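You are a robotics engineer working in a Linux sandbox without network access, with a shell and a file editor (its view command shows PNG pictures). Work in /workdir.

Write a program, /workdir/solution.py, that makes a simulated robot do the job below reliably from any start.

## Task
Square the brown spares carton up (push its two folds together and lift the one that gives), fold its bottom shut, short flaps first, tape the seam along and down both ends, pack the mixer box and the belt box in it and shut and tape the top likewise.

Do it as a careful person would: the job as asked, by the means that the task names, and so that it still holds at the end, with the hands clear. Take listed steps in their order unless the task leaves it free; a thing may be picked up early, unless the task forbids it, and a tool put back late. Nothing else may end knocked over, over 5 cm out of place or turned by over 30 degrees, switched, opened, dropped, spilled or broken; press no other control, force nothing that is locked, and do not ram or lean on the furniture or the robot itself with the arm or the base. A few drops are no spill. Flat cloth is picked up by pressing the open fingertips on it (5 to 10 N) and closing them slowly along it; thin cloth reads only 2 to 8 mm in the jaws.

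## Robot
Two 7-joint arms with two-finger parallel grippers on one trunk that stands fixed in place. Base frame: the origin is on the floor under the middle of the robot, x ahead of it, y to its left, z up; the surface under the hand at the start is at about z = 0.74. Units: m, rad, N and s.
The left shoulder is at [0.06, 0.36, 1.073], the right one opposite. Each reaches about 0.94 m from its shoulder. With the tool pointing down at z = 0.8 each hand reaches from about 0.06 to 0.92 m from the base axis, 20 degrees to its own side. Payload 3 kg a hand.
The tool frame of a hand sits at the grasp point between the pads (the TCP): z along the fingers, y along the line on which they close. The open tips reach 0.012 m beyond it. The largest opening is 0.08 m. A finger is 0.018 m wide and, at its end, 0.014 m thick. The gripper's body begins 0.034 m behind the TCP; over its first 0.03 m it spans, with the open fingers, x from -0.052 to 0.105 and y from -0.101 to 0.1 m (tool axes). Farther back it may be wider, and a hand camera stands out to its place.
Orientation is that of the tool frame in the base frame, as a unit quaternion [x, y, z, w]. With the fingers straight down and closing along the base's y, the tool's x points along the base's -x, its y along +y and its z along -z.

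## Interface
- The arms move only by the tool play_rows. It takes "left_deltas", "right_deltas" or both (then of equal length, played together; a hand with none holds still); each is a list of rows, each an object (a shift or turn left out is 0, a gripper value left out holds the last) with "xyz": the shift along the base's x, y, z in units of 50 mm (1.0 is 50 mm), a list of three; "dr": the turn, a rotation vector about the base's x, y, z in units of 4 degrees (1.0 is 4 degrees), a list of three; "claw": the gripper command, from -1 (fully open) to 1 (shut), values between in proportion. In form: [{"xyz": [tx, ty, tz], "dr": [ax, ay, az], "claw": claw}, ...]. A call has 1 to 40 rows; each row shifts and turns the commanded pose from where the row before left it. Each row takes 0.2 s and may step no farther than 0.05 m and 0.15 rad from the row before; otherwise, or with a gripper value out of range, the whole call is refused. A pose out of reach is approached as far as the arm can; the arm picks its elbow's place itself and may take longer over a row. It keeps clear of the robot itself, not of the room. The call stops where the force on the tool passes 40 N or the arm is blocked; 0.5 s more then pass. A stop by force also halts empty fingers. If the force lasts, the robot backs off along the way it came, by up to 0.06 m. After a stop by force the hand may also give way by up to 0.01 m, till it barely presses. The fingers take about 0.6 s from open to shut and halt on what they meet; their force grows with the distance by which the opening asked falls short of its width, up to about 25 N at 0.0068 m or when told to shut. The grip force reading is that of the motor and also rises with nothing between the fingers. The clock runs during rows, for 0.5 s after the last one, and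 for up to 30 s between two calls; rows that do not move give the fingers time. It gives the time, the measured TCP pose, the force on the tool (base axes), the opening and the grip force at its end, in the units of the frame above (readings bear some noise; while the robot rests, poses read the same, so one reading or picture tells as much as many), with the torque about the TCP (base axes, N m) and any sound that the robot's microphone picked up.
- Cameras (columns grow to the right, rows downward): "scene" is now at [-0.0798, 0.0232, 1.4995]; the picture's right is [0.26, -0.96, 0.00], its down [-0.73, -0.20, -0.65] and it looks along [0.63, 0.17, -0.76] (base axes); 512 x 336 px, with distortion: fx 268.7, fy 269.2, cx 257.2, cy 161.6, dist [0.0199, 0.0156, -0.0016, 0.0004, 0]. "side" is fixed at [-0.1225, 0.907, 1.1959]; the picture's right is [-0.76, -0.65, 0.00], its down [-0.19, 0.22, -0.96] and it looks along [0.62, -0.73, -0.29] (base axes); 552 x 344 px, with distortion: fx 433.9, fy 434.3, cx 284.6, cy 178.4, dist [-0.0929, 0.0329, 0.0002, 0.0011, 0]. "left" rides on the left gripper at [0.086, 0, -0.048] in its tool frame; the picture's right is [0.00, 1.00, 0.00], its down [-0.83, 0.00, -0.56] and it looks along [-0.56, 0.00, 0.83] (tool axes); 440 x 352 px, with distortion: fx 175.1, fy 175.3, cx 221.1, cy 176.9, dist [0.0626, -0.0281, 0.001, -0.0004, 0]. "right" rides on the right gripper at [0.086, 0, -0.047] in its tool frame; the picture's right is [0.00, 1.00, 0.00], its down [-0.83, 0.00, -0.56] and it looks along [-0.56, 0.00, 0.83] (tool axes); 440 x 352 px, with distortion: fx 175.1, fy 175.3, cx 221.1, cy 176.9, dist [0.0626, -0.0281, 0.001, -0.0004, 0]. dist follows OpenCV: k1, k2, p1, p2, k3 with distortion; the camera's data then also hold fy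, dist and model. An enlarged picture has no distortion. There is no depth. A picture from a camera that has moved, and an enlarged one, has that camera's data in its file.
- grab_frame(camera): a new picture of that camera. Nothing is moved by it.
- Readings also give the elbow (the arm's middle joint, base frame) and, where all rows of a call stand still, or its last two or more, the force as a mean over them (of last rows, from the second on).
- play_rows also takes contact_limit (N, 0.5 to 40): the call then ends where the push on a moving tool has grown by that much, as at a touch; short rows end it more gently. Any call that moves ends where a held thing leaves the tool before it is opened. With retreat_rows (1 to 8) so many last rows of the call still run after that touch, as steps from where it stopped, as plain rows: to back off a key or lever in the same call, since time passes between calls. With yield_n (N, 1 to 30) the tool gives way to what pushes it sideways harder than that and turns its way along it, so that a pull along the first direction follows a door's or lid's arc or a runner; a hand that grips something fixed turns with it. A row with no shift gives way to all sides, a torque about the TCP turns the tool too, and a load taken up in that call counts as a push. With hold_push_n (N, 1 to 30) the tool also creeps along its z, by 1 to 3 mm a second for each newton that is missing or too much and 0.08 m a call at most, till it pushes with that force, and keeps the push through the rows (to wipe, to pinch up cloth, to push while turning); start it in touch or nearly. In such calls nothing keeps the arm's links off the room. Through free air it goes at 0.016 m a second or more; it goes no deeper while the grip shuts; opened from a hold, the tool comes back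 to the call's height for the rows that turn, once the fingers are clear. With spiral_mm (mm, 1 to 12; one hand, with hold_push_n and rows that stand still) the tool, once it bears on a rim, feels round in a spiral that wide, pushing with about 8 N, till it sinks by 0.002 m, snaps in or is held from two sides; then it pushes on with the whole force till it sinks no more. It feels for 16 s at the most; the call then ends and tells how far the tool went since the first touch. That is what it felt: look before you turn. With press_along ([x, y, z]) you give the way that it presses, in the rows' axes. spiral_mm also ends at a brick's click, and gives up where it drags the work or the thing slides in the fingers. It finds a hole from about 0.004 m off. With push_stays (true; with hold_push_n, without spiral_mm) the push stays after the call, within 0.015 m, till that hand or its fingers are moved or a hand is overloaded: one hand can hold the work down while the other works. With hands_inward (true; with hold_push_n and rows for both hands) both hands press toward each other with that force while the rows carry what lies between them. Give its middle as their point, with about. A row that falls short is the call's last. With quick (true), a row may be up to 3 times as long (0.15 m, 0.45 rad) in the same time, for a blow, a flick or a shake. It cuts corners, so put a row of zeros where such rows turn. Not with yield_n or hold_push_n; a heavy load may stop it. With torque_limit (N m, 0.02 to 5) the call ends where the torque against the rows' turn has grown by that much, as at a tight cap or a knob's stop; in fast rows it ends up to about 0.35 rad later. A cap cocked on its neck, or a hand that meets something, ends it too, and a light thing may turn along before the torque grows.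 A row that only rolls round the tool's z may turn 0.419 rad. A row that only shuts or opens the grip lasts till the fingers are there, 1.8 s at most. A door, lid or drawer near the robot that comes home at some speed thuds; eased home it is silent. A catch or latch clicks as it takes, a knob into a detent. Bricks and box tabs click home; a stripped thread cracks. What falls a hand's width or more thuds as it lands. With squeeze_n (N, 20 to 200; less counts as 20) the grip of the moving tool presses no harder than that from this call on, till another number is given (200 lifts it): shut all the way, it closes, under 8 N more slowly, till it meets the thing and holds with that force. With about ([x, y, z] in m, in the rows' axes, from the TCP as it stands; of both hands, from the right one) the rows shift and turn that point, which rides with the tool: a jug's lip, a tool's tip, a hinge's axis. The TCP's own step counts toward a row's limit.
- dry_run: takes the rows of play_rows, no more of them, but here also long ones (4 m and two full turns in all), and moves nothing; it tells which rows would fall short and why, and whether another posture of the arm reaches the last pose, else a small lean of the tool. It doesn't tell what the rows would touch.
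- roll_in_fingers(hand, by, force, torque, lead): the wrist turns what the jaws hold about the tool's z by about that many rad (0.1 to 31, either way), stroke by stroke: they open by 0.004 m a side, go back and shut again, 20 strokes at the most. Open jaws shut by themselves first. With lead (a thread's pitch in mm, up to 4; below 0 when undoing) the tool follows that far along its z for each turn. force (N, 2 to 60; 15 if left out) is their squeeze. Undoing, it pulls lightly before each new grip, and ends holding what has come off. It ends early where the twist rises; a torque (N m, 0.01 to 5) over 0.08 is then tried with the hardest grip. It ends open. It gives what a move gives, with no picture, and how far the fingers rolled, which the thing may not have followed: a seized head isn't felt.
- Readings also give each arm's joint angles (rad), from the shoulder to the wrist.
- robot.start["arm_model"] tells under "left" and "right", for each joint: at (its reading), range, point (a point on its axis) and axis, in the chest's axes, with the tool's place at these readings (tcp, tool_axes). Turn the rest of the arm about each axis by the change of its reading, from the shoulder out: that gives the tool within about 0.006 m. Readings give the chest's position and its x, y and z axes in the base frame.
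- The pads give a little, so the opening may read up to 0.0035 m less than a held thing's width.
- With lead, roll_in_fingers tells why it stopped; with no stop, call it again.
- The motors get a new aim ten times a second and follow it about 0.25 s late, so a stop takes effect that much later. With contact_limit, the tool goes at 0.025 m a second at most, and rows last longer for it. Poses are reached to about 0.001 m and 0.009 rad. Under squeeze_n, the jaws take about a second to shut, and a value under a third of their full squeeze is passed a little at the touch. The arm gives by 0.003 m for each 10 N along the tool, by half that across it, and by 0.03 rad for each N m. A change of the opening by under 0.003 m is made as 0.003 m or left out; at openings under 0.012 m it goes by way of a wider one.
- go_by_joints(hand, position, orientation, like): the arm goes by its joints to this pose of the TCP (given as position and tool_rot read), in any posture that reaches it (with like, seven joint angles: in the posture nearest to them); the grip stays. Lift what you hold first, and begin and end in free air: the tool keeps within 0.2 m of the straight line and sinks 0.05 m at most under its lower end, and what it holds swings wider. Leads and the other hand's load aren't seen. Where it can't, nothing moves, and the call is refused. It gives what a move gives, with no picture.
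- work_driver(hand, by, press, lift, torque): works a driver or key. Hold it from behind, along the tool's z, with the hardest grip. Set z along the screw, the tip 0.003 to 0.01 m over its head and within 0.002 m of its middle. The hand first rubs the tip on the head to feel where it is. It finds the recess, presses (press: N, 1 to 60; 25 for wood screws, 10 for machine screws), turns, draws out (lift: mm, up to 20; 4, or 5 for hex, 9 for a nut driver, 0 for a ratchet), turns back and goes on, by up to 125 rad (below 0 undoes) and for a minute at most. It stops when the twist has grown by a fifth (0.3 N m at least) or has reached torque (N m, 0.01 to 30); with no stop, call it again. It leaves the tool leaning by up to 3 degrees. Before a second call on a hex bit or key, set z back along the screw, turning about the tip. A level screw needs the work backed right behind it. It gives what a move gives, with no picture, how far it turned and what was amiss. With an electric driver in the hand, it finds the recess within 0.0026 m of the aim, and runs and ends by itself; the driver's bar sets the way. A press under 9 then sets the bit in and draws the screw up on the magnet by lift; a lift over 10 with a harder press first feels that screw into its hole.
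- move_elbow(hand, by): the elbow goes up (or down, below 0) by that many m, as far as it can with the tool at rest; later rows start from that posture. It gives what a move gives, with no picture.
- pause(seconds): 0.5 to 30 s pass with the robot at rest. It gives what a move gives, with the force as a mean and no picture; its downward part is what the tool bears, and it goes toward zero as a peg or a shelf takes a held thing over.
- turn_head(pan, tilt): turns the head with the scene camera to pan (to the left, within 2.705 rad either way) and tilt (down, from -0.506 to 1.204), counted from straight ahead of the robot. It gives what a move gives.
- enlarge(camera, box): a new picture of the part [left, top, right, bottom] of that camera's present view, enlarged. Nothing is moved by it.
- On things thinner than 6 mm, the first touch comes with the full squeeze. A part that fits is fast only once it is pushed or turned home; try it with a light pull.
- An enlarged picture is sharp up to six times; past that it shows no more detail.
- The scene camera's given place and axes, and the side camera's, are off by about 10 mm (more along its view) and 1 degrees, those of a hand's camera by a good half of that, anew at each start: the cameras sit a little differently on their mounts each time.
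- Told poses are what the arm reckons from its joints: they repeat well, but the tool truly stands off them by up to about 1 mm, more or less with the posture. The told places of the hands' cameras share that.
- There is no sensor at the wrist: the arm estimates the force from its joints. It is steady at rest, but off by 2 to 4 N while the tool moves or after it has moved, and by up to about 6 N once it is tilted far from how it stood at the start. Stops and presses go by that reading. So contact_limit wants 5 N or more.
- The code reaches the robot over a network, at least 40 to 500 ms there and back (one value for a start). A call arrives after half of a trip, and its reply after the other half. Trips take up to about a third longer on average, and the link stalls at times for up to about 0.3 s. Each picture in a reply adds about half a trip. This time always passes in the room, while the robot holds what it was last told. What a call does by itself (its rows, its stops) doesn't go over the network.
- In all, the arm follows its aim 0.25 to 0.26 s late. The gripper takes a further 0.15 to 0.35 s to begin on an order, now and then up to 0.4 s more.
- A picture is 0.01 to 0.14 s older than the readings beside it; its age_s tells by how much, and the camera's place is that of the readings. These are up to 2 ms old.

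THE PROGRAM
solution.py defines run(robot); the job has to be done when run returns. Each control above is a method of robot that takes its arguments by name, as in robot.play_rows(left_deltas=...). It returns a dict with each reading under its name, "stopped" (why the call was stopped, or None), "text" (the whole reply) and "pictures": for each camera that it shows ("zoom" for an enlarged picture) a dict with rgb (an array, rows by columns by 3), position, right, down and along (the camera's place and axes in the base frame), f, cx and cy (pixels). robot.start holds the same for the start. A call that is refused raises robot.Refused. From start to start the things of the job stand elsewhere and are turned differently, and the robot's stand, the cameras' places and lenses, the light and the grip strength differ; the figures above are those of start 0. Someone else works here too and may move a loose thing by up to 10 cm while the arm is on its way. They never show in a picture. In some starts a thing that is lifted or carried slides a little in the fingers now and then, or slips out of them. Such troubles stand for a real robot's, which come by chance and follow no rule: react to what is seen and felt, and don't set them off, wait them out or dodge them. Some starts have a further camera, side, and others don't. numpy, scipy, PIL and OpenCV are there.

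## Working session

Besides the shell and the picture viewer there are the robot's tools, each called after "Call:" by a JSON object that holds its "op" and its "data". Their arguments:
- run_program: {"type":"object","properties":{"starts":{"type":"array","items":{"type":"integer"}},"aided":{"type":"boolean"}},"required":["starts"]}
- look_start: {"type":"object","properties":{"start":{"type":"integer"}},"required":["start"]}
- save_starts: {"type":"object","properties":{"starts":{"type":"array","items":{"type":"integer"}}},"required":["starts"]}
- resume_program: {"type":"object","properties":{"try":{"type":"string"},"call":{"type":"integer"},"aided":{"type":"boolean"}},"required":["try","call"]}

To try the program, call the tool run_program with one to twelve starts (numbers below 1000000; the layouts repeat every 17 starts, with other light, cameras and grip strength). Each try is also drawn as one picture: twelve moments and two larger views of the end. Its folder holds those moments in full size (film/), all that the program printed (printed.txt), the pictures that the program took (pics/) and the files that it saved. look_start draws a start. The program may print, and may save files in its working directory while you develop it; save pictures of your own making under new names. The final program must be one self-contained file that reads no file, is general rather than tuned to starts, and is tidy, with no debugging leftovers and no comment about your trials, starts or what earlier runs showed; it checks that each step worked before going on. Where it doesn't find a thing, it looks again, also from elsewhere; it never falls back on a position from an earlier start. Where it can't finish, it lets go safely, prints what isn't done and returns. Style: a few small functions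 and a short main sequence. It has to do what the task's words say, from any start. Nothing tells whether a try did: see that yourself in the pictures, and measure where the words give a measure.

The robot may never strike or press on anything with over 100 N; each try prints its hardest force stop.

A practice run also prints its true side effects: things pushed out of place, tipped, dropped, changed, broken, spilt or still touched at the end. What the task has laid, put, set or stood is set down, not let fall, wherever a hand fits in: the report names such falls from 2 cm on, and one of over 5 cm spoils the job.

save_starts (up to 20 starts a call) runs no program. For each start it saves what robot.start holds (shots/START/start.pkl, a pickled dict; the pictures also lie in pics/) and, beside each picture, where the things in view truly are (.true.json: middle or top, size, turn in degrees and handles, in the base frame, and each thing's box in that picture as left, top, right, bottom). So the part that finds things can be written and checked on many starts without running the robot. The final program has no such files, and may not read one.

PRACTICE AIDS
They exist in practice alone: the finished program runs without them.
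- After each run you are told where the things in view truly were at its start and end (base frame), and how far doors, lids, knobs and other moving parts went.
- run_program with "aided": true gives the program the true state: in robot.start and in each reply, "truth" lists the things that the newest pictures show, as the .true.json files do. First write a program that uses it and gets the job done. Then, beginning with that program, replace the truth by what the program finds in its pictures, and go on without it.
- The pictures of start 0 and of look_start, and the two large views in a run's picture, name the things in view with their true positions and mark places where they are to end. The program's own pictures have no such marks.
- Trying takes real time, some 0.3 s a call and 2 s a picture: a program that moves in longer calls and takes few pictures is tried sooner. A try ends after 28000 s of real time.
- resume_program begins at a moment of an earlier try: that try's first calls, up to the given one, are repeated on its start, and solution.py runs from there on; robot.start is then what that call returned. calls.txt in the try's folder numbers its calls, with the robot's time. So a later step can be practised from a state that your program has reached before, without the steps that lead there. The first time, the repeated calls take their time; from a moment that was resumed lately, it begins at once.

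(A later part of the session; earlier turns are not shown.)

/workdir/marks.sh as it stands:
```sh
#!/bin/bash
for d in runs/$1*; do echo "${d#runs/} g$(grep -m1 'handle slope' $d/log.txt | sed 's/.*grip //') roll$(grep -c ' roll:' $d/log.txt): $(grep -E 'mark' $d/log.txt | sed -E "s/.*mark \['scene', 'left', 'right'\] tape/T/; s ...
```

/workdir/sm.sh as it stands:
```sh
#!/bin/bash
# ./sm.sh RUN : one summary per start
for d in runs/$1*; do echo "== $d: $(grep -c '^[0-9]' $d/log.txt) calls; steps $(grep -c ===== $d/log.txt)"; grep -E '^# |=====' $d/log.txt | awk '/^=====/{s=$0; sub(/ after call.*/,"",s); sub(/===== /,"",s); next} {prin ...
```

Call:
{"op": "run_program", "data": {"starts": [68,69,70,71,72,73,74,75,76,77], "aided": true}}

```text
start 68: the program ran to its end; ended at 260 s after 149 calls; force stops 0; side effects: none; picture: runs/073_start68/film.png
truly, at the start (base frame, m): brown spares carton middle [0.586, -0.001, 0.742], turned -15.0 degrees; mixer box middle [0.657, 0.243, 0.759], turned -178.0 degrees; brown spares carton inside top [0.575, -0.044, 0.818], turned -15.0 degrees; belt box middle [0.441, 0.292, 0.757], turned 155.0 degrees; red tape gun middle [0.54, -0.276, 0.769], turned 8.0 degrees; brown spares carton back bottom flap middle [0.708, -0.126, 0.751], turned to 0.0 degrees (shut 90.0, open 0.0); brown spares carton front bottom flap middle [0.564, -0.087, 0.742], turned to 0.0 degrees (shut 90.0, open 0.0); brown spares carton left bottom flap middle [0.531, -0.074, 0.748], turned to 0.0 degrees (shut 90.0, open 0.0); brown spares carton back wall middle [0.731, -0.04, 0.751], turned to 178.0 degrees (shut 90.0, open 0.0); brown spares carton left wall middle [0.553, 0.008, 0.748], turned to 2.0 degrees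 (shut 90.0, open 0.0); brown spares carton left top flap middle [0.574, 0.09, 0.748], turned to 0.0 degrees (shut 90.0, open 0.0); brown spares carton front top flap middle [0.609, 0.085, 0.742], turned to 0.0 degrees (shut 90.0, open 0.0); brown spares carton back top flap middle [0.754, 0.046, 0.751], turned to 0.0 degrees (shut 90.0, open 0.0); brown spares carton right top flap middle [0.787, 0.033, 0.744], turned to -0.0 degrees (shut 90.0, open 0.0)
truly, at the end (base frame, m): brown spares carton middle [0.527, 0.111, 0.126], turned -79.0 degrees; mixer box middle [0.66, 0.396, 0.759], turned 90.0 degrees; brown spares carton inside top [0.452, 0.096, 0.082], turned -79.0 degrees; belt box middle [0.44, 0.397, 0.757], turned 90.0 degrees; red tape gun middle [0.534, -0.284, 0.769], turned 10.0 degrees
truly, parts that move: brown spares carton back bottom flap turns from 90 (shut) to 0 (open) degrees: 0 at the start, 0 to 0 on the way, -0 at the end; brown spares carton front bottom flap turns from 90 (shut) to 0 (open) degrees: 0 at the start, 0 to 0.1 on the way, 0.1 at the end; brown spares carton left bottom flap turns from 90 (shut) to 0 (open) degrees: 0 at the start, 0 to 0 on the way, 0 at the end; brown spares carton back wall turns from 90 (shut) to 0 (open) degrees: 178 at the start, 45 to 178 on the way, 87.4 at the end; brown spares carton left wall turns from 90 (shut) to 0 (open) degrees: 2 at the start, 2 to 135 on the way, 92.6 at the end; brown spares carton left top flap turns from 90 (shut) to 0 (open) degrees: 0 at the start, 0 to 0 on the way, 0 at the end; brown spares carton front top flap turns from 90 (shut) to 0 (open) degrees: 0 at the start, 0 to 0.1 on the way, 0.1 at the end; brown spares carton back top flap turns from 90 (shut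) to 0 (open) degrees: 0 at the start, 0 to 0 on the way, 0 at the end
Trouble: a pose was out of reach
Cut short: a pose was out of reach
Cut short: a pose was out of reach
Cut short: a pose was out of reach
Trouble: a pose was out of reach
Trouble: a pose was out of reach
Trouble: a pose was out of reach
Not done (a pose was out of reach): stand it bottom up; fold the bottom's short flaps; fold the bottom's long flaps; tape the bottom; lay it on its end; stand it upright; spread the long flaps; pack the mixer box; pack the belt box; fold the top's short flaps; fold the top's long flaps; tape the top.

start 69: the program ran to its end; ended at 831 s after 343 calls; force stops 0; side effects: none; picture: runs/073_start69/film.png
truly, at the start (base frame, m): brown spares carton middle [0.585, -0.035, 0.742], turned -90.0 degrees; mixer box middle [0.559, 0.243, 0.759], turned 63.0 degrees; brown spares carton inside top [0.54, -0.035, 0.818], turned -90.0 degrees; belt box middle [0.736, 0.246, 0.757], turned 80.0 degrees; brown spares carton back wall middle [0.585, -0.185, 0.751], turned to 178.0 degrees (shut 90.0, open 0.0); brown spares carton right wall middle [0.585, -0.22, 0.744], turned to 2.0 degrees (shut 90.0, open 0.0); brown spares carton back top flap middle [0.674, -0.185, 0.751], turned to 0.0 degrees (shut 90.0, open 0.0); brown spares carton right top flap middle [0.67, -0.22, 0.744], turned to -0.0 degrees (shut 90.0, open 0.0); brown spares carton back bottom flap middle [0.496, -0.185, 0.751], turned to 0.0 degrees (shut 90.0, open 0.0); brown spares carton right bottom flap middle [0.5, -0.22, 0.744], turned to -0.0 degrees (shut 90.0, open 0.0); red tape gun middle [0.619, -0.436, 0.769], turned 10.0 degrees; brown spares carton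 front top flap middle [0.674, -0.035, 0.742], turned to 0.0 degrees (shut 90.0, open 0.0); brown spares carton front bottom flap middle [0.496, -0.035, 0.742], turned to 0.0 degrees (shut 90.0, open 0.0); brown spares carton left wall middle [0.585, 0.0, 0.748], turned to 2.0 degrees (shut 90.0, open 0.0); brown spares carton left top flap middle [0.67, 0.0, 0.748], turned to 0.0 degrees (shut 90.0, open 0.0); brown spares carton left bottom flap middle [0.5, 0.0, 0.748], turned to 0.0 degrees (shut 90.0, open 0.0)
truly, at the end (base frame, m): brown spares carton middle [0.589, -0.179, 0.792], turned -157.0 degrees; mixer box middle [0.555, -0.106, 0.762], turned 113.0 degrees; brown spares carton inside top [0.559, -0.108, 0.748], turned -157.0 degrees; belt box middle [0.557, -0.106, 0.798], turned 113.0 degrees; red tape gun middle [0.622, -0.437, 0.769], turned 10.0 degrees; brown spares carton front top flap middle [0.574, -0.144, 0.843], turned to 90.3 degrees (shut 90.0, open 0.0); brown spares carton right top flap middle [0.488, -0.137, 0.839], turned to 90.0 degrees (shut 90.0, open 0.0); brown spares carton back top flap middle [0.538, -0.075, 0.843], turned to 90.3 degrees (shut 90.0, open 0.0); brown spares carton back wall middle [0.524, -0.04, 0.792], turned to 92.5 degrees (shut 90.0, open 0.0); brown spares carton right wall middle [0.453, -0.153, 0.792], turned to 87.5 degrees (shut 90.0, open 0.0); brown spares carton left top flap middle [0.625, -0.083, 0.839], turned to 90.0 degrees (shut 90.0, open 0.0)
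truly, parts that move: brown spares carton back wall turns from 90 (shut) to 0 (open) degrees: 178 at the start, 45.5 to 178 on the way, 92.5 at the end; brown spares carton right wall turns from 90 (shut) to 0 (open) degrees: 2 at the start, 2 to 134.5 on the way, 87.5 at the end; brown spares carton back top flap turns from 90 (shut) to 0 (open) degrees: 0 at the start, -105 to 90.3 on the way, 90.3 at the end; brown spares carton right top flap turns from 90 (shut) to 0 (open) degrees: -0 at the start, -0 to 151.2 on the way, 90 at the end; brown spares carton back bottom flap turns from 90 (shut) to 0 (open) degrees: 0 at the start, -2.3 to 90.3 on the way, 90 at the end; brown spares carton right bottom flap turns from 90 (shut) to 0 (open) degrees: -0 at the start, -0 to 151.2 on the way, 89.7 at the end; brown spares carton front top flap turns from 90 (shut) to 0 (open) degrees: 0 at the start, -104.9 to 90.3 on the way, 90.3 at the end; brown spares carton front bottom flap turns from 90 (shut) to 0 (open) degrees: 0 at the start, 0 to 90.3 on the way, 90 at the end
The carton is packed, shut and taped.

start 70: the program ran to its end; ended at 837 s after 356 calls; force stops 0; side effects: none; picture: runs/073_start70/film.png
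truly, at the start (base frame, m): brown spares carton middle [0.646, 0.01, 0.742], turned -83.0 degrees; mixer box middle [0.466, 0.143, 0.759], turned 94.0 degrees; brown spares carton inside top [0.602, 0.004, 0.818], turned -83.0 degrees; belt box middle [0.589, 0.247, 0.757], turned 57.0 degrees; brown spares carton back bottom flap middle [0.575, -0.15, 0.751], turned to 0.0 degrees (shut 90.0, open 0.0); brown spares carton back wall middle [0.663, -0.139, 0.751], turned to 178.0 degrees (shut 90.0, open 0.0); red tape gun middle [0.666, -0.377, 0.769], turned 24.0 degrees; brown spares carton back top flap middle [0.752, -0.129, 0.751], turned to 0.0 degrees (shut 90.0, open 0.0); brown spares carton front bottom flap middle [0.558, -0.001, 0.742], turned to 0.0 degrees (shut 90.0, open 0.0); brown spares carton left bottom flap middle [0.558, 0.035, 0.748], turned to 0.0 degrees (shut 90.0, open 0.0); brown spares carton left wall middle [0.642, 0.045, 0.748], turned to 2.0 degrees (shut 90.0, open 0.0); brown spares carton front top flap middle [0.734, 0.02, 0.742], turned to 0.0 degrees (shut 90.0, open 0.0); brown spares carton left top flap middle [0.726, 0.054, 0.748], turned to 0.0 degrees (shut 90.0, open 0.0)
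truly, at the end (base frame, m): brown spares carton middle [0.586, -0.179, 0.792], turned -157.0 degrees; mixer box middle [0.555, -0.108, 0.762], turned 113.0 degrees; brown spares carton inside top [0.556, -0.108, 0.748], turned -157.0 degrees; belt box middle [0.555, -0.106, 0.798], turned 113.0 degrees; red tape gun middle [0.67, -0.377, 0.769], turned 24.0 degrees; brown spares carton front top flap middle [0.571, -0.144, 0.843], turned to 90.3 degrees (shut 90.0, open 0.0); brown spares carton right top flap middle [0.485, -0.136, 0.839], turned to 90.7 degrees (shut 90.0, open 0.0); brown spares carton back top flap middle [0.536, -0.075, 0.843], turned to 90.3 degrees (shut 90.0, open 0.0); brown spares carton back wall middle [0.521, -0.04, 0.792], turned to 92.5 degrees (shut 90.0, open 0.0); brown spares carton right wall middle [0.45, -0.152, 0.792], turned to 87.5 degrees (shut 90.0, open 0.0); brown spares carton left top flap middle [0.622, -0.082, 0.839], turned to 90.0 degrees (shut 90.0, open 0.0)
truly, parts that move: brown spares carton back bottom flap turns from 90 (shut) to 0 (open) degrees: 0 at the start, -2 to 90.3 on the way, 90 at the end; brown spares carton back wall turns from 90 (shut) to 0 (open) degrees: 178 at the start, 45 to 178 on the way, 92.5 at the end; brown spares carton back top flap turns from 90 (shut) to 0 (open) degrees: 0 at the start, -105.6 to 90.3 on the way, 90.3 at the end; brown spares carton front bottom flap turns from 90 (shut) to 0 (open) degrees: 0 at the start, 0 to 90.3 on the way, 90 at the end; brown spares carton left bottom flap turns from 90 (shut) to 0 (open) degrees: 0 at the start, 0 to 151.2 on the way, 89.7 at the end; brown spares carton left wall turns from 90 (shut) to 0 (open) degrees: 2 at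 the start, 2 to 135 on the way, 87.5 at the end; brown spares carton front top flap turns from 90 (shut) to 0 (open) degrees: 0 at the start, -106.1 to 90.4 on the way, 90.3 at the end; brown spares carton left top flap turns from 90 (shut) to 0 (open) degrees: 0 at the start, -3.6 to 151.4 on the way, 90 at the end
The carton is packed, shut and taped.

start 71: the program ran to its end; ended at 1007 s after 386 calls; force stops 0; side effects: none; picture: runs/073_start71/film.png
truly, at the start (base frame, m): brown spares carton middle [0.571, -0.13, 0.742], turned -109.0 degrees; mixer box middle [0.491, 0.123, 0.759], turned 168.0 degrees; brown spares carton inside top [0.529, -0.115, 0.818], turned -109.0 degrees; belt box middle [0.689, 0.076, 0.757], turned 16.0 degrees; brown spares carton back top flap middle [0.605, -0.301, 0.751], turned to 0.0 degrees (shut 90.0, open 0.0); brown spares carton back wall middle [0.521, -0.272, 0.751], turned to 178.0 degrees (shut 90.0, open 0.0); brown spares carton back bottom flap middle [0.437, -0.242, 0.751], turned to 0.0 degrees (shut 90.0, open 0.0); red tape gun middle [0.572, -0.57, 0.769], turned 22.0 degrees; brown spares carton front top flap middle [0.654, -0.16, 0.742], turned to 0.0 degrees (shut 90.0, open 0.0); brown spares carton left bottom flap middle [0.502, -0.069, 0.748], turned to 0.0 degrees (shut 90.0, open 0.0); brown spares carton left top flap middle [0.662, -0.125, 0.748], turned to 0.0 degrees (shut 90.0, open 0.0); brown spares carton left wall middle [0.582, -0.097, 0.748], turned to 2.0 degrees (shut 90.0, open 0.0); brown spares carton front bottom flap middle [0.487, -0.101, 0.742], turned to 0.0 degrees (shut 90.0, open 0.0)
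truly, at the end (base frame, m): brown spares carton middle [0.588, -0.179, 0.792], turned -157.0 degrees; mixer box middle [0.556, -0.105, 0.762], turned 112.0 degrees; brown spares carton inside top [0.558, -0.108, 0.748], turned -157.0 degrees; belt box middle [0.556, -0.105, 0.798], turned -67.0 degrees; red tape gun middle [0.576, -0.569, 0.769], turned 22.0 degrees; brown spares carton front top flap middle [0.573, -0.144, 0.843], turned to 90.3 degrees (shut 90.0, open 0.0); brown spares carton right top flap middle [0.487, -0.137, 0.839], turned to 90.0 degrees (shut 90.0, open 0.0); brown spares carton back top flap middle [0.537, -0.075, 0.843], turned to 90.3 degrees (shut 90.0, open 0.0); brown spares carton back wall middle [0.522, -0.04, 0.792], turned to 92.5 degrees (shut 90.0, open 0.0); brown spares carton right wall middle [0.452, -0.153, 0.792], turned to 87.5 degrees (shut 90.0, open 0.0); brown spares carton left top flap middle [0.624, -0.083, 0.838], turned to 91.2 degrees (shut 90.0, open 0.0)
truly, parts that move: brown spares carton back top flap turns from 90 (shut) to 0 (open) degrees: 0 at the start, -105.7 to 90.3 on the way, 90.3 at the end; brown spares carton back wall turns from 90 (shut) to 0 (open) degrees: 178 at the start, 45 to 178 on the way, 92.5 at the end; brown spares carton back bottom flap turns from 90 (shut) to 0 (open) degrees: 0 at the start, -2.2 to 90.3 on the way, 90 at the end; brown spares carton front top flap turns from 90 (shut) to 0 (open) degrees: 0 at the start, -106.2 to 90.4 on the way, 90.3 at the end; brown spares carton left bottom flap turns from 90 (shut) to 0 (open) degrees: 0 at the start, 0 to 152.1 on the way, 89.7 at the end; brown spares carton left top flap turns from 90 (shut) to 0 (open) degrees: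 0 at the start, -3.8 to 153.2 on the way, 91.2 at the end; brown spares carton left wall turns from 90 (shut) to 0 (open) degrees: 2 at the start, 2 to 135 on the way, 87.5 at the end; brown spares carton front bottom flap turns from 90 (shut) to 0 (open) degrees: 0 at the start, 0 to 90.3 on the way, 90 at the end
Trouble: stopped in row 7 (right hand): the held thing left the tool; the commanded pose is now the measured one
The carton is packed, shut and taped.

start 72: the program ran to its end; ended at 972 s after 353 calls; force stops 0; side effects: none; picture: runs/073_start72/film.png
truly, at the start (base frame, m): brown spares carton middle [0.598, -0.133, 0.742], turned -72.0 degrees; mixer box middle [0.596, 0.201, 0.759], turned 153.0 degrees; brown spares carton inside top [0.556, -0.147, 0.818], turned -72.0 degrees; belt box middle [0.501, 0.07, 0.757], turned 49.0 degrees; brown spares carton back wall middle [0.646, -0.275, 0.751], turned to 178.0 degrees (shut 90.0, open 0.0); brown spares carton back bottom flap middle [0.561, -0.303, 0.751], turned to 0.0 degrees (shut 90.0, open 0.0); brown spares carton back top flap middle [0.73, -0.247, 0.751], turned to 0.0 degrees (shut 90.0, open 0.0); brown spares carton right bottom flap middle [0.576, -0.335, 0.744], turned to -0.0 degrees (shut 90.0, open 0.0); brown spares carton front bottom flap middle [0.514, -0.161, 0.742], turned to 0.0 degrees (shut 90.0, open 0.0); brown spares carton left wall middle [0.587, -0.1, 0.748], turned to 2.0 degrees (shut 90.0, open 0.0); brown spares carton front top flap middle [0.683, -0.105, 0.742], turned to 0.0 degrees (shut 90.0, open 0.0); brown spares carton left bottom flap middle [0.507, -0.126, 0.748], turned to 0.0 degrees (shut 90.0, open 0.0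); brown spares carton left top flap middle [0.668, -0.073, 0.748], turned to 0.0 degrees (shut 90.0, open 0.0); red tape gun middle [0.622, -0.509, 0.769], turned -9.0 degrees; leaflet middle [0.942, -0.167, 0.873], turned -93.0 degrees
truly, at the end (base frame, m): brown spares carton middle [0.587, -0.178, 0.792], turned -157.0 degrees; mixer box middle [0.556, -0.107, 0.762], turned 112.0 degrees; brown spares carton inside top [0.558, -0.108, 0.748], turned -157.0 degrees; belt box middle [0.555, -0.105, 0.798], turned 113.0 degrees; red tape gun middle [0.624, -0.507, 0.769], turned -7.0 degrees; brown spares carton front top flap middle [0.572, -0.143, 0.843], turned to 90.3 degrees (shut 90.0, open 0.0); brown spares carton right top flap middle [0.486, -0.136, 0.839], turned to 90.0 degrees (shut 90.0, open 0.0); brown spares carton back top flap middle [0.537, -0.074, 0.843], turned to 90.3 degrees (shut 90.0, open 0.0); brown spares carton back wall middle [0.522, -0.039, 0.792], turned to 92.5 degrees (shut 90.0, open 0.0); brown spares carton right wall middle [0.451, -0.152, 0.792], turned to 87.5 degrees (shut 90.0, open 0.0); brown spares carton left top flap middle [0.623, -0.082, 0.839], turned to 90.6 degrees (shut 90.0, open 0.0)
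truly, parts that move: brown spares carton back wall turns from 90 (shut) to 0 (open) degrees: 178 at the start, 45 to 178 on the way, 92.5 at the end; brown spares carton back bottom flap turns from 90 (shut) to 0 (open) degrees: 0 at the start, -2 to 90.3 on the way, 90 at the end; brown spares carton back top flap turns from 90 (shut) to 0 (open) degrees: 0 at the start, -105.3 to 90.3 on the way, 90.3 at the end; brown spares carton right bottom flap turns from 90 (shut) to 0 (open) degrees: -0 at the start, -0 to 152.1 on the way, 89.7 at the end; brown spares carton front bottom flap turns from 90 (shut) to 0 (open) degrees: 0 at the start, 0 to 90.4 on the way, 90 at the end; brown spares carton left wall turns from 90 (shut) to 0 (open) degrees: 2 at the start, 2 to 135 on the way, 87.5 at the end; brown spares carton front top flap turns from 90 (shut) to 0 (open) degrees: 0 at the start, -106.1 to 90.3 on the way, 90.3 at the end; brown spares carton left bottom flap turns from 90 (shut) to 0 (open) degrees: 0 at the start, 0 to 152.4 on the way, 89.7 at the end
The carton is packed, shut and taped.

start 73: the program ran to its end; ended at 882 s after 376 calls; force stops 0; side effects: none; picture: runs/073_start73/film.png
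truly, at the start (base frame, m): brown spares carton middle [0.67, -0.103, 0.742], turned -73.0 degrees; mixer box middle [0.697, 0.177, 0.759], turned -11.0 degrees; brown spares carton inside top [0.627, -0.116, 0.818], turned -73.0 degrees; belt box middle [0.55, 0.224, 0.757], turned -42.0 degrees; brown spares carton back bottom flap middle [0.63, -0.273, 0.751], turned to 0.0 degrees (shut 90.0, open 0.0); brown spares carton right bottom flap middle [0.644, -0.305, 0.744], turned to -0.0 degrees (shut 90.0, open 0.0); brown spares carton back wall middle [0.714, -0.246, 0.751], turned to 178.0 degrees (shut 90.0, open 0.0); red tape gun middle [0.604, -0.45, 0.769], turned 0.0 degrees; brown spares carton front bottom flap middle [0.585, -0.129, 0.742], turned to 0.0 degrees (shut 90.0, open 0.0); brown spares carton left bottom flap middle [0.578, -0.095, 0.748], turned to 0.0 degrees (shut 90.0, open 0.0); brown spares carton back top flap middle [0.799, -0.22, 0.751], turned to 0.0 degrees (shut 90.0, open 0.0); brown spares carton left wall middle [0.659, -0.069, 0.748], turned to 2.0 degrees (shut 90.0, open 0.0); brown spares carton front top flap middle [0.755, -0.077, 0.742], turned to 0.0 degrees (shut 90.0, open 0.0); brown spares carton left top flap middle [0.741, -0.044, 0.748], turned to 0.0 degrees (shut 90.0, open 0.0)
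truly, at the end (base frame, m): brown spares carton middle [0.587, -0.178, 0.792], turned -158.0 degrees; mixer box middle [0.554, -0.107, 0.762], turned -68.0 degrees; brown spares carton inside top [0.557, -0.107, 0.748], turned -158.0 degrees; belt box middle [0.554, -0.108, 0.798], turned -68.0 degrees; red tape gun middle [0.606, -0.451, 0.769], turned 1.0 degrees; brown spares carton front top flap middle [0.572, -0.142, 0.843], turned to 90.3 degrees (shut 90.0, open 0.0); brown spares carton right top flap middle [0.486, -0.135, 0.839], turned to 90.0 degrees (shut 90.0, open 0.0); brown spares carton back top flap middle [0.537, -0.073, 0.843], turned to 90.3 degrees (shut 90.0, open 0.0); brown spares carton back wall middle [0.522, -0.038, 0.792], turned to 92.5 degrees (shut 90.0, open 0.0); brown spares carton right wall middle [0.451, -0.151, 0.792], turned to 87.5 degrees (shut 90.0, open 0.0); brown spares carton left top flap middle [0.623, -0.081, 0.839], turned to 90.5 degrees (shut 90.0, open 0.0)
truly, parts that move: brown spares carton back bottom flap turns from 90 (shut) to 0 (open) degrees: 0 at the start, -2.1 to 90.3 on the way, 90 at the end; brown spares carton right bottom flap turns from 90 (shut) to 0 (open) degrees: -0 at the start, -0 to 152.1 on the way, 89.7 at the end; brown spares carton back wall turns from 90 (shut) to 0 (open) degrees: 178 at the start, 45 to 178 on the way, 92.5 at the end; brown spares carton front bottom flap turns from 90 (shut) to 0 (open) degrees: 0 at the start, 0 to 90.3 on the way, 90 at the end; brown spares carton left bottom flap turns from 90 (shut) to 0 (open) degrees: 0 at the start, 0 to 151 on the way, 89.7 at the end; brown spares carton back top flap turns from 90 (shut) to 0 (open) degrees: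 0 at the start, -105.7 to 90.3 on the way, 90.3 at the end; brown spares carton left wall turns from 90 (shut) to 0 (open) degrees: 2 at the start, 2 to 135 on the way, 87.5 at the end; brown spares carton front top flap turns from 90 (shut) to 0 (open) degrees: 0 at the start, -105.9 to 90.3 on the way, 90.3 at the end
Trouble: stopped in row 10 (left hand): the held thing left the tool; the commanded pose is now the measured one
The carton is packed, shut and taped.

start 74: the program ran to its end; ended at 914 s after 357 calls; force stops 0; side effects: none; picture: runs/073_start74/film.png
truly, at the start (base frame, m): brown spares carton middle [0.585, -0.135, 0.742], turned -90.0 degrees; mixer box middle [0.672, 0.179, 0.759], turned 172.0 degrees; brown spares carton inside top [0.54, -0.135, 0.818], turned -90.0 degrees; belt box middle [0.48, 0.047, 0.757], turned 154.0 degrees; brown spares carton back bottom flap middle [0.496, -0.285, 0.751], turned to 0.0 degrees (shut 90.0, open 0.0); brown spares carton right bottom flap middle [0.5, -0.32, 0.744], turned to -0.0 degrees (shut 90.0, open 0.0); brown spares carton back wall middle [0.585, -0.285, 0.751], turned to 178.0 degrees (shut 90.0, open 0.0); brown spares carton right wall middle [0.585, -0.32, 0.744], turned to 2.0 degrees (shut 90.0, open 0.0); brown spares carton front bottom flap middle [0.496, -0.135, 0.742], turned to 0.0 degrees (shut 90.0, open 0.0); brown spares carton left bottom flap middle [0.5, -0.1, 0.748], turned to 0.0 degrees (shut 90.0, open 0.0); brown spares carton left wall middle [0.585, -0.1, 0.748], turned to 2.0 degrees (shut 90.0, open 0.0); brown spares carton left top flap middle [0.67, -0.1, 0.748], turned to 0.0 degrees (shut 90.0, open 0.0); brown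 spares carton back top flap middle [0.674, -0.285, 0.751], turned to 0.0 degrees (shut 90.0, open 0.0); brown spares carton right top flap middle [0.67, -0.32, 0.744], turned to -0.0 degrees (shut 90.0, open 0.0); brown spares carton front top flap middle [0.674, -0.135, 0.742], turned to 0.0 degrees (shut 90.0, open 0.0); red tape gun middle [0.619, -0.536, 0.769], turned 10.0 degrees
truly, at the end (base frame, m): brown spares carton middle [0.588, -0.178, 0.792], turned -158.0 degrees; mixer box middle [0.558, -0.108, 0.762], turned 112.0 degrees; brown spares carton inside top [0.559, -0.107, 0.748], turned -158.0 degrees; belt box middle [0.557, -0.107, 0.798], turned 112.0 degrees; red tape gun middle [0.62, -0.537, 0.769], turned 9.0 degrees; brown spares carton front top flap middle [0.574, -0.143, 0.843], turned to 90.3 degrees (shut 90.0, open 0.0); brown spares carton right top flap middle [0.487, -0.135, 0.839], turned to 90.0 degrees (shut 90.0, open 0.0); brown spares carton back top flap middle [0.538, -0.074, 0.843], turned to 90.3 degrees (shut 90.0, open 0.0); brown spares carton back wall middle [0.524, -0.039, 0.792], turned to 92.5 degrees (shut 90.0, open 0.0); brown spares carton right wall middle [0.453, -0.151, 0.792], turned to 87.5 degrees (shut 90.0, open 0.0); brown spares carton left top flap middle [0.625, -0.082, 0.838], turned to 91.0 degrees (shut 90.0, open 0.0)
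truly, parts that move: brown spares carton back bottom flap turns from 90 (shut) to 0 (open) degrees: 0 at the start, -2.1 to 90.3 on the way, 90 at the end; brown spares carton right bottom flap turns from 90 (shut) to 0 (open) degrees: -0 at the start, -0 to 153.4 on the way, 89.7 at the end; brown spares carton back wall turns from 90 (shut) to 0 (open) degrees: 178 at the start, 45 to 178 on the way, 92.5 at the end; brown spares carton right wall turns from 90 (shut) to 0 (open) degrees: 2 at the start, 2 to 135 on the way, 87.5 at the end; brown spares carton front bottom flap turns from 90 (shut) to 0 (open) degrees: 0 at the start, 0 to 90.3 on the way, 90 at the end; brown spares carton left bottom flap turns from 90 (shut) to 0 (open) degrees: 0 at the start, 0 to 151.9 on the way, 89.7 at the end; brown spares carton left wall turns from 90 (shut) to 0 (open) degrees: 2 at the start, 2 to 135 on the way, 87.5 at the end; brown spares carton left top flap turns from 90 (shut) to 0 (open) degrees: 0 at the start, -3.4 to 153.2 on the way, 91 at the end
The carton is packed, shut and taped.

start 75: the program ran to its end; ended at 1035 s after 415 calls; force stops 0; side effects: none; picture: runs/073_start75/film.png
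truly, at the start (base frame, m): brown spares carton middle [0.531, -0.117, 0.742], turned -73.0 degrees; mixer box middle [0.404, 0.101, 0.759], turned -134.0 degrees; brown spares carton inside top [0.488, -0.13, 0.818], turned -73.0 degrees; belt box middle [0.589, 0.101, 0.757], turned 107.0 degrees; brown spares carton back bottom flap middle [0.49, -0.286, 0.751], turned to 0.0 degrees (shut 90.0, open 0.0); brown spares carton right bottom flap middle [0.505, -0.319, 0.744], turned to -0.0 degrees (shut 90.0, open 0.0); brown spares carton back wall middle [0.575, -0.26, 0.751], turned to 178.0 degrees (shut 90.0, open 0.0); brown spares carton right wall middle [0.586, -0.294, 0.744], turned to 2.0 degrees (shut 90.0, open 0.0); brown spares carton front bottom flap middle [0.446, -0.143, 0.742], turned to 0.0 degrees (shut 90.0, open 0.0); brown spares carton left bottom flap middle [0.44, -0.108, 0.748], turned to 0.0 degrees (shut 90.0, open 0.0); brown spares carton back top flap middle [0.66, -0.234, 0.751], turned to 0.0 degrees (shut 90.0, open 0.0); brown spares carton left wall middle [0.521, -0.083, 0.748], turned to 2.0 degrees (shut 90.0, open 0.0); red tape gun middle [0.5, -0.583, 0.769], turned 20.0 degrees; brown spares carton front top flap middle [0.616, -0.09, 0.742], turned to 0.0 degrees (shut 90.0, open 0.0); brown spares carton left top flap middle [0.602, -0.058, 0.748], turned to 0.0 degrees (shut 90.0, open 0.0)
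truly, at the end (base frame, m): brown spares carton middle [0.587, -0.179, 0.792], turned -157.0 degrees; mixer box middle [0.556, -0.108, 0.762], turned -67.0 degrees; brown spares carton inside top [0.558, -0.108, 0.748], turned -157.0 degrees; belt box middle [0.555, -0.107, 0.798], turned 113.0 degrees; red tape gun middle [0.507, -0.581, 0.769], turned 19.0 degrees; brown spares carton front top flap middle [0.573, -0.143, 0.843], turned to 90.3 degrees (shut 90.0, open 0.0); brown spares carton right top flap middle [0.486, -0.136, 0.839], turned to 90.0 degrees (shut 90.0, open 0.0); brown spares carton back top flap middle [0.537, -0.075, 0.843], turned to 90.3 degrees (shut 90.0, open 0.0); brown spares carton back wall middle [0.522, -0.04, 0.792], turned to 92.5 degrees (shut 90.0, open 0.0); brown spares carton right wall middle [0.451, -0.153, 0.792], turned to 87.5 degrees (shut 90.0, open 0.0); brown spares carton left top flap middle [0.623, -0.082, 0.838], turned to 91.3 degrees (shut 90.0, open 0.0)
truly, parts that move: brown spares carton back bottom flap turns from 90 (shut) to 0 (open) degrees: 0 at the start, -2 to 90.3 on the way, 90 at the end; brown spares carton right bottom flap turns from 90 (shut) to 0 (open) degrees: -0 at the start, -0 to 152.2 on the way, 89.7 at the end; brown spares carton back wall turns from 90 (shut) to 0 (open) degrees: 178 at the start, 45 to 178 on the way, 92.5 at the end; brown spares carton right wall turns from 90 (shut) to 0 (open) degrees: 2 at the start, 2 to 135 on the way, 87.5 at the end; brown spares carton front bottom flap turns from 90 (shut) to 0 (open) degrees: 0 at the start, 0 to 90.3 on the way, 90 at the end; brown spares carton left bottom flap turns from 90 (shut) to 0 (open) degrees: 0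 at the start, 0 to 152.7 on the way, 89.7 at the end; brown spares carton back top flap turns from 90 (shut) to 0 (open) degrees: 0 at the start, -104.9 to 90.3 on the way, 90.3 at the end; brown spares carton left wall turns from 90 (shut) to 0 (open) degrees: 2 at the start, 2 to 135 on the way, 87.5 at the end
Trouble: stopped in row 9 (right hand): the held thing left the tool; the commanded pose is now the measured one
Trouble: the gun has slid in the fingers
The carton is packed, shut and taped.

start 76: the program ran to its end; ended at 801 s after 346 calls; force stops 0; side effects: none; picture: runs/073_start76/film.png
truly, at the start (base frame, m): brown spares carton middle [0.65, 0.036, 0.742], turned -68.0 degrees; mixer box middle [0.525, 0.244, 0.759], turned 154.0 degrees; brown spares carton inside top [0.609, 0.019, 0.818], turned -68.0 degrees; belt box middle [0.713, 0.261, 0.757], turned -93.0 degrees; brown spares carton right bottom flap middle [0.642, -0.167, 0.744], turned to -0.0 degrees (shut 90.0, open 0.0); brown spares carton back bottom flap middle [0.625, -0.136, 0.751], turned to 0.0 degrees (shut 90.0, open 0.0); brown spares carton back wall middle [0.707, -0.103, 0.751], turned to 178.0 degrees (shut 90.0, open 0.0); brown spares carton right wall middle [0.721, -0.135, 0.744], turned to 2.0 degrees (shut 90.0, open 0.0); brown spares carton back top flap middle [0.789, -0.069, 0.751], turned to 0.0 degrees (shut 90.0, open 0.0); red tape gun middle [0.656, -0.404, 0.769], turned -13.0 degrees; brown spares carton front bottom flap middle [0.568, 0.002, 0.742], turned to 0.0 degrees (shut 90.0, open 0.0); brown spares carton left bottom flap middle [0.558, 0.036, 0.748], turned to 0.0 degrees (shut 90.0, open 0.0); brown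 spares carton left wall middle [0.637, 0.068, 0.748], turned to 2.0 degrees (shut 90.0, open 0.0); brown spares carton front top flap middle [0.732, 0.07, 0.742], turned to 0.0 degrees (shut 90.0, open 0.0); brown spares carton left top flap middle [0.715, 0.101, 0.748], turned to 0.0 degrees (shut 90.0, open 0.0); leaflet middle [0.978, 0.028, 0.873], turned -91.0 degrees
truly, at the end (base frame, m): brown spares carton middle [0.587, -0.18, 0.792], turned -158.0 degrees; mixer box middle [0.555, -0.11, 0.762], turned 112.0 degrees; brown spares carton inside top [0.558, -0.108, 0.748], turned -158.0 degrees; belt box middle [0.555, -0.11, 0.798], turned -68.0 degrees; red tape gun middle [0.658, -0.404, 0.769], turned -12.0 degrees; brown spares carton front top flap middle [0.572, -0.144, 0.843], turned to 90.3 degrees (shut 90.0, open 0.0); brown spares carton right top flap middle [0.486, -0.136, 0.839], turned to 90.1 degrees (shut 90.0, open 0.0); brown spares carton back top flap middle [0.538, -0.075, 0.843], turned to 90.3 degrees (shut 90.0, open 0.0); brown spares carton back wall middle [0.523, -0.039, 0.792], turned to 92.5 degrees (shut 90.0, open 0.0); brown spares carton right wall middle [0.451, -0.151, 0.792], turned to 87.5 degrees (shut 90.0, open 0.0); brown spares carton left top flap middle [0.624, -0.083, 0.839], turned to 90.0 degrees (shut 90.0, open 0.0)
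truly, parts that move: brown spares carton right bottom flap turns from 90 (shut) to 0 (open) degrees: -0 at the start, -0 to 153.3 on the way, 89.7 at the end; brown spares carton back bottom flap turns from 90 (shut) to 0 (open) degrees: 0 at the start, -2 to 90.3 on the way, 90 at the end; brown spares carton back wall turns from 90 (shut) to 0 (open) degrees: 178 at the start, 45 to 178 on the way, 92.5 at the end; brown spares carton right wall turns from 90 (shut) to 0 (open) degrees: 2 at the start, 2 to 135 on the way, 87.5 at the end; brown spares carton back top flap turns from 90 (shut) to 0 (open) degrees: 0 at the start, -105.3 to 90.3 on the way, 90.3 at the end; brown spares carton front bottom flap turns from 90 (shut) to 0 (open) degrees: 0 at the start, 0 to 90.3 on the way, 90 at the end; brown spares carton left bottom flap turns from 90 (shut) to 0 (open) degrees: 0 at the start, 0 to 151.4 on the way, 89.7 at the end; brown spares carton left wall turns from 90 (shut) to 0 (open) degrees: 2 at the start, 2 to 135 on the way, 87.5 at the end
The carton is packed, shut and taped.

start 77: the program ran to its end; ended at 520 s after 278 calls; force stops 0; side effects: none; picture: runs/073_start77/film.png
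truly, at the start (base frame, m): brown spares carton middle [0.428, -0.067, 0.742], turned -80.0 degrees; mixer box middle [0.647, 0.173, 0.759], turned 5.0 degrees; brown spares carton inside top [0.384, -0.075, 0.818], turned -80.0 degrees; belt box middle [0.475, 0.134, 0.757], turned 120.0 degrees; brown spares carton back top flap middle [0.542, -0.199, 0.751], turned to 0.0 degrees (shut 90.0, open 0.0); brown spares carton back wall middle [0.454, -0.214, 0.751], turned to 178.0 degrees (shut 90.0, open 0.0); brown spares carton right top flap middle [0.544, -0.234, 0.744], turned to -0.0 degrees (shut 90.0, open 0.0); brown spares carton right wall middle [0.461, -0.249, 0.744], turned to 2.0 degrees (shut 90.0, open 0.0); brown spares carton front top flap middle [0.516, -0.051, 0.742], turned to 0.0 degrees (shut 90.0, open 0.0); brown spares carton back bottom flap middle [0.367, -0.23, 0.751], turned to 0.0 degrees (shut 90.0, open 0.0); brown spares carton left top flap middle [0.506, -0.017, 0.748], turned to 0.0 degrees (shut 90.0, open 0.0); brown spares carton right bottom flap middle [0.377, -0.264, 0.744], turned to -0.0 degrees (shut 90.0, open 0.0); brown spares carton left wall middle [0.422, -0.032, 0.748], turned to 2.0 degrees (shut 90.0, open 0.0); brown spares carton front bottom flap middle [0.341, -0.082, 0.742], turned to 0.0 degrees (shut 90.0, open 0.0); brown spares carton left bottom flap middle [0.338, -0.047, 0.748], turned to 0.0 degrees (shut 90.0, open 0.0); red tape gun middle [0.521, -0.449, 0.769], turned 34.0 degrees
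truly, at the end (base frame, m): brown spares carton middle [0.567, -0.182, 0.866], turned 23.0 degrees; mixer box middle [0.64, 0.24, 0.759], turned -90.0 degrees; brown spares carton inside top [0.537, -0.111, 0.911], turned 23.0 degrees; belt box middle [0.48, 0.242, 0.757], turned 90.0 degrees; red tape gun middle [0.441, -0.468, 0.767], turned 92.0 degrees; brown spares carton front bottom flap middle [0.555, -0.153, 0.94], turned to 53.2 degrees (shut 90.0, open 0.0); brown spares carton back bottom flap middle [0.525, -0.066, 0.94], turned to 53.2 degrees (shut 90.0, open 0.0); brown spares carton left bottom flap middle [0.473, -0.14, 0.913], turned to 90.9 degrees (shut 90.0, open 0.0); brown spares carton back wall middle [0.513, -0.038, 0.866], turned to 92.6 degrees (shut 90.0, open 0.0); brown spares carton left wall middle [0.437, -0.153, 0.866], turned to 87.4 degrees (shut 90.0, open 0.0); brown spares carton right bottom flap middle [0.607, -0.08, 0.913], turned to 90.2 degrees (shut 90.0, open 0.0); brown spares carton right wall middle [0.643, -0.066, 0.866], turned to 87.4 degrees (shut 90.0, open 0.0); brown spares carton front top flap middle [0.567, -0.181, 0.778], turned to 0.8 degrees (shut 90.0, open 0.0); brown spares carton back top flap middle [0.513, -0.038, 0.778], turned to 0.4 degrees (shut 90.0, open 0.0); brown spares carton left top flap middle [0.437, -0.153, 0.782], turned to -0.0 degrees (shut 90.0, open 0.0)
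truly, parts that move: brown spares carton back top flap turns from 90 (shut) to 0 (open) degrees: 0 at the start, -0.2 to 0.6 on the way, 0.4 at the end; brown spares carton back wall turns from 90 (shut) to 0 (open) degrees: 178 at the start, 45 to 178 on the way, 92.6 at the end; brown spares carton right top flap turns from 90 (shut) to 0 (open) degrees: -0 at the start, -0 to -0 on the way, 0 at the end; brown spares carton right wall turns from 90 (shut) to 0 (open) degrees: 2 at the start, 2 to 135 on the way, 87.4 at the end; brown spares carton front top flap turns from 90 (shut) to 0 (open) degrees: 0 at the start, 0 to 0.8 on the way, 0.8 at the end; brown spares carton back bottom flap turns from 90 (shut) to 0 (open) degrees: 0 at the start, -2.3 to 90.3 on the way, 53.2 at the end; brown spares carton left top flap turns from 90 (shut) to 0 (open) degrees: 0 at the start, 0 to 0 on the way, -0 at the end; brown spares carton right bottom flap turns from 90 (shut) to 0 (open) degrees: -0 at the start, -0 to 151.9 on the way, 90.2 at the end
Trouble: stopped in row 4 (right hand): the held thing left the tool; the commanded pose is now the measured one
Trouble: the tape gun is not to be seen
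Trouble: the tape gun is not to be seen
Trouble: the tape gun is not to be seen
Trouble: the tape gun is not to be seen
Trouble: the tape gun is not to be seen
Not done (it keeps failing): tape the bottom; lay it on its end; stand it upright; spread the long flaps; pack the mixer box; pack the belt box; fold the top's short flaps; fold the top's long flaps; tape the top.
```

```bash
cd /workdir && ./sm.sh 073 && ./marks.sh 073; for d in runs/073_*; do echo -n "$(grep -c go_by_joints $d/log.txt) "; done
```

```text
== runs/073_start68: 149 calls; steps 2
  [stand it bottom up] # 86 Trouble: a pose was out of reach
  [stand it bottom up] # 88 Cut short: a pose was out of reach
  [stand it bottom up] # 89 Cut short: a pose was out of reach
  [stand it bottom up] # 93 Cut short: a pose was out of reach
  [stand it bottom up] # 103 Trouble: a pose was out of reach
  [stand it bottom up] # 119 Trouble: a pose was out of reach
  [stand it bottom up] # 135 Trouble: a pose was out of reach
  [stand it bottom up] # 149 Not done (a pose was out of reach): stand it bottom up; fold the bottom's short flaps; fold the bottom's long flaps; tape the bottom; lay it on 
== runs/073_start69: 343 calls; steps 13
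  [tape the top] # 343 The carton is packed, shut and taped.
== runs/073_start70: 356 calls; steps 13
  [tape the top] # 356 The carton is packed, shut and taped.
== runs/073_start71: 386 calls; steps 13
  [tape the bottom] # 147 Trouble: stopped in row 7 (right hand): the held thing left the tool; the commanded pose is now the measured one
  [tape the top] # 386 The carton is packed, shut and taped.
== runs/073_start72: 353 calls; steps 13
  [tape the top] # 353 The carton is packed, shut and taped.
== runs/073_start73: 376 calls; steps 13
  [pack the mixer box] # 232 Trouble: stopped in row 10 (left hand): the held thing left the tool; the commanded pose is now the measured one
  [tape the top] # 376 The carton is packed, shut and taped.
== runs/073_start74: 357 calls; steps 13
  [tape the top] # 357 The carton is packed, shut and taped.
== runs/073_start75: 415 calls; steps 13
  [tape the top] # 322 Trouble: stopped in row 9 (right hand): the held thing left the tool; the commanded pose is now the measured one
  [tape the top] # 345 Trouble: the gun has slid in the fingers
  [tape the top] # 415 The carton is packed, shut and taped.
== runs/073_start76: 346 calls; steps 13
  [tape the top] # 346 The carton is packed, shut and taped.
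== runs/073_start77: 278 calls; steps 5
  [tape the bottom] # 147 Trouble: stopped in row 4 (right hand): the held thing left the tool; the commanded pose is now the measured one
  [tape the bottom] # 169 Trouble: the tape gun is not to be seen
  [tape the bottom] # 191 Trouble: the tape gun is not to be seen
  [tape the bottom] # 213 Trouble: the tape gun is not to be seen
  [tape the bottom] # 235 Trouble: the tape gun is not to be seen
  [tape the bottom] # 257 Trouble: the tape gun is not to be seen
  [tape the bottom] # 278 Not done (it keeps failing): tape the bottom; lay it on its end; stand it upright; spread the long flaps; pack the mixer box; pack the belt box;
073_start68 g roll0: 
073_start69 g44 roll8: T 1.0 N 1.0 F 1.0 teal 0.18 purple 0.38 T 1.0 N 1.0 F 1.0 
073_start70 g42 roll8: T 1.0 N 1.0 F 1.0 teal 0.14 purple 0.37 T 1.0 N 1.0 F 1.0 
073_start71 g26 roll8: T 1.0 N 1.0 F 1.0 teal 0.17 purple 0.4 T 1.0 N 1.0 F 1.0 
073_start72 g42 roll8: T 1.0 N 1.0 F 1.0 teal 0.11 purple 0.38 T 1.0 N 1.0 F 1.0 
073_start73 g42 roll8: T 1.0 N 1.0 F 1.0 teal 0.0 teal 0.17 purple 0.38 T 1.0 N 1.0 F 1.0 
073_start74 g44 roll8: T 1.0 N 1.0 F 1.0 teal 0.15 purple 0.39 T 1.0 N 1.0 F 1.0 
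073_start75 g21 roll8: T 1.0 N 1.0 F 1.0 teal 0.14 purple 0.39 T 1.0 N 1.0 F 1.0 
073_start76 g39 roll8: T 1.0 N 1.0 F 1.0 teal 0.14 purple 0.38 T 1.0 N 1.0 F 1.0 
073_start77 g26 roll0: 
8 10 13 12 12 11 12 14 11 7 
```

```bash
cd /workdir && awk '{ if ($1 ~ /^[0-9]+$/) c=$1; if (c>=60 && c<=104) print }' runs/073_start68/log.txt | grep -v "   pic" | sed -E 's/ +/ /g' | cut -c1-420; grep -h "=====" runs/073_start68/log.txt
```

```text
60 look_round:447 t100 L[0.487 0.17 0.973] F[ 1 -1 1] g59.8 R[ 0.489 -0.13 0.973] F[2 1 2] g60.0 | lw=2 [0.556, 0.094, 0.742] y-88 t0 
63 park:182 t104 L[0.499 0.239 1.092] F[ 1 -1 0] g59.8 R[ 0.5 -0.44 1.092] F[ 2 1 -1] g60.0 | lw=2 [0.556, 0.094, 0.742] y-88 t0 
64 park:185 go_by_joints t105 | lw=2 [0.556, 0.094, 0.742] y-88 t0 
 fit flat carton lrlrs OK [0.559 0.019] -87.5 [] (1493, 0.98, 0.0, 147238, 0.74) err(-0.2 0.5 0.5)
 FIXES {'scene': [0.00924, 0.00673, -0.00235, 0.0009, 0.00345, 0.00701], 'left': [0.00393, 0.00351, 0.00078, 0.00751, 0.0101, -0.00428], 'right': [0.00361, -0.00011, 0.00473, -0.00243, 0.00999, 0.00415]}
 fit flat carton lrlrs OK [0.559 0.019] -87.5 [] (1493, 0.98, 0.0, 147238, 0.74) err(-0.2 0.5 0.5)
 FIXES {'scene': [0.00924, 0.00673, -0.00235, 0.0009, 0.00345, 0.007], 'left': [0.00393, 0.00351, 0.00078, 0.00751, 0.0101, -0.00428], 'right': [0.00361, -0.00011, 0.00473, -0.00243, 0.00999, 0.00415]}
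 fit flat carton s OK [0.559 0.019] -87.4 [] (503, 0.99, 0.0, 76099, 0.75) err(-0.2 0.5 0.6)
===== square the carton up after call 65 PLACES {'carton': [0.555, -0.0585, -10.0]}
66 square_up:614 t110 L[0.549 0.225 0.802] F[ 0 -1 2] g59.8 R[ 0.568 -0.186 0.799] F[1 0 0] g60.0 | lw=2 [0.556, 0.094, 0.742] y-88 t0 
 fit flat carton s OK [0.559 0.019] -87.4 [] (449, 0.99, 0.0, 70379, 0.69) err(-0.3 0.5 0.6)
68 square_up:616 t111 L[0.549 0.226 0.77 ] F[-1 0 1] g59.8 R[ 0.568 -0.186 0.77 ] F[2 1 1] g60.0 | lw=2 [0.556, 0.094, 0.742] y-88 t0 
69 square_up:617 t114 L[0.55 0.212 0.754] F[-3 25 5] g59.8 R[ 0.568 -0.173 0.753] F[ 2 -26 3] g60.0 | lw=2 [0.557, 0.094, 0.742] y-88 t0 
70 square_up:619 t120 L[0.55 0.213 0.753] F[-1 3 0] g59.8 R[ 0.566 -0.131 0.857] F[ 1 -3 0] g60.0 | lw=45 [0.557, 0.093, 0.742] y-88 t0 
71 square_up:621 t126 L[0.549 0.257 0.756] F[1 5 4] g59.8 R[ 0.561 -0.02 0.905] F[ 1 -6 11] g60.0 | lw=90 [0.557, 0.093, 0.742] y-88 t0 
72 square_up:623 t128 L[0.541 0.403 0.902] F[0 0 0] g59.8 | lw=91 [0.556, 0.093, 0.742] y-88 t0 
73 square_up:624 t132 R[0.556 0.082 0.858] F[ 1 -2 3] g60.0 | lw=135 [0.556, 0.094, 0.742] y-88 t0 
74 square_up:625 pause t148 | lw=135 [0.556, 0.094, 0.742] y-88 t0 
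75 square_up:627 t154 R[ 0.562 -0.069 0.985] F[ 2 4 -1] g60.0 | lw=92 [0.556, 0.094, 0.742] y-88 t0 
76 park:182 t158 L[0.499 0.24 1.093] F[ 0 -1 1] g59.8 R[ 0.499 -0.44 1.093] F[1 1 0] g60.0 | lw=92 [0.556, 0.094, 0.742] y-88 t0 
77 park:185 go_by_joints t160 | lw=92 [0.556, 0.094, 0.742] y-88 t0 
80 look_round:447 t165 L[0.64 0.261 1.103] F[-1 0 0] g59.8 R[ 0.56 -0.072 1.103] F[2 0 0] g60.0 | lw=92 [0.556, 0.094, 0.742] y-88 t0 
83 park:182 t170 L[0.499 0.241 1.092] F[0 0 0] g59.8 R[ 0.5 -0.44 1.091] F[0 1 0] g60.0 | lw=92 [0.556, 0.094, 0.742] y-88 t0 
 fit squared carton slr OK [0.558 0.095] -87.4 [-2] (515, 0.86, 0.0, 72091, 0.48) err(-0.9 2.4 0.6)
 fit flat carton slr NO [0.613 0.11 ] 1.9 [] (173, 0.8, 0.197, 46022, 0.17) err(-89.4 57.1 89.9)
===== stand it bottom up after call 83 PLACES {'carton': [0.555, -0.0585, -10.0]}
84 swing_up:635 t174 L[0.402 0.089 0.896] F[ 1 -1 -2] g49.8 | lw=92 [0.556, 0.094, 0.742] y-88 t0 
 fit squared carton s OK [0.559 0.095] -87.4 [-1] (242, 0.92, 0.0, 33478, 0.49) err(-1.4 3.5 0.6)
86 swing_up:637 t176 L[0.44 0.09 0.896] F[ 1 -1 -1] g49.8 | lw=92 [0.556, 0.094, 0.742] y-88 t0 left hand out of reach, approached as far as the arm can: row 3 (row 3: the arm would meet the robot's body; short by 0.008 m and 0.0 rad)
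# 86 Trouble: a pose was out of reach
87 let_go:197 t177 L[0.439 0.09 0.896] F[ 1 -1 -1] g74.9 | lw=92 [0.556, 0.094, 0.742] y-88 t0 
88 let_go:198 t178 L[0.438 0.091 0.896] F[ 2 -2 -1] g74.9 | lw=92 [0.556, 0.094, 0.742] y-88 t0 left hand out of reach, approached as far as the arm can: row 1 (row 1: the arm would meet the robot's body; short by 0.018 m and 0.0 rad)
# 88 Cut short: a pose was out of reach
89 let_go:199 t179 L[0.437 0.091 0.909] F[ 3 -1 0] g74.9 | lw=92 [0.556, 0.094, 0.742] y-88 t0 left hand out of reach, approached as far as the arm can: row 1 (row 1: the arm would meet the robot's body; short by 0.019 m and 0.0 rad)
# 89 Cut short: a pose was out of reach
90 let_go:197 t180 R[ 0.5 -0.44 1.091] F[0 2 0] g75.0 | lw=92 [0.556, 0.094, 0.742] y-88 t0 
91 let_go:198 t181 R[ 0.5 -0.44 1.091] F[0 2 0] g75.0 | lw=92 [0.556, 0.094, 0.742] y-88 t0 
92 let_go:199 t181 R[ 0.5 -0.44 1.091] F[0 2 0] g75.0 | lw=92 [0.556, 0.094, 0.742] y-88 t0 
93 park:182 t182 L[0.437 0.091 0.909] F[ 3 -1 0] g74.9 R[ 0.5 -0.44 1.091] F[0 1 0] g75.0 | lw=92 [0.556, 0.094, 0.742] y-88 t0 left hand out of reach, approached as far as the arm can: row 1 (row 1: the arm would meet the robot's body; short by 0.038 m and 0.0 rad)
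# 93 Cut short: a pose was out of reach
94 park:185 go_by_joints t186 thud, thud | [0.527, 0.111, 0.126] y-79 t90 
97 look_round:447 t191 L[0.238 0.141 1.102] F[1 0 0] g74.9 R[ 0.158 -0.194 1.102] F[1 1 1] g75.0 | [0.527, 0.111, 0.126] y-79 t90 
100 park:182 t196 L[0.5 0.24 1.092] F[ 0 -1 1] g74.9 R[ 0.5 -0.44 1.091] F[0 1 0] g75.0 | [0.527, 0.111, 0.126] y-79 t90 
 fit squared carton slr OK [ 0.148 -0.042] -0.0 [0] (97, 0.76, 0.0, -73184, 0.08) err(77.5 -400.9 79.0)
 fit carton slr OK [0.134 0.025] 89.9 [0 0 0 0 4] (104, 1.0, 0.0, -71336, 0.09) err(1.8 -415.7 -11.1)
103 look_round:447 t200 L[0.827 0.255 1.096] F[-1 0 0] g74.9 R[ 0.801 -0.252 1.097] F[0 0 2] g75.0 | [0.527, 0.111, 0.126] y-79 t90 left hand out of reach, approached as far as the arm can: row 9 (row 9: the arm is stretched; short by 0.016 m and 0.052 rad)
# 103 Trouble: a pose was out of reach
104 let_go:197 t201 L[0.827 0.255 1.096] F[ 0 -1 0] g74.9 | [0.527, 0.111, 0.126] y-79 t90 
===== square the carton up after call 65 PLACES {'carton': [0.555, -0.0585, -10.0]}
===== stand it bottom up after call 83 PLACES {'carton': [0.555, -0.0585, -10.0]}
```

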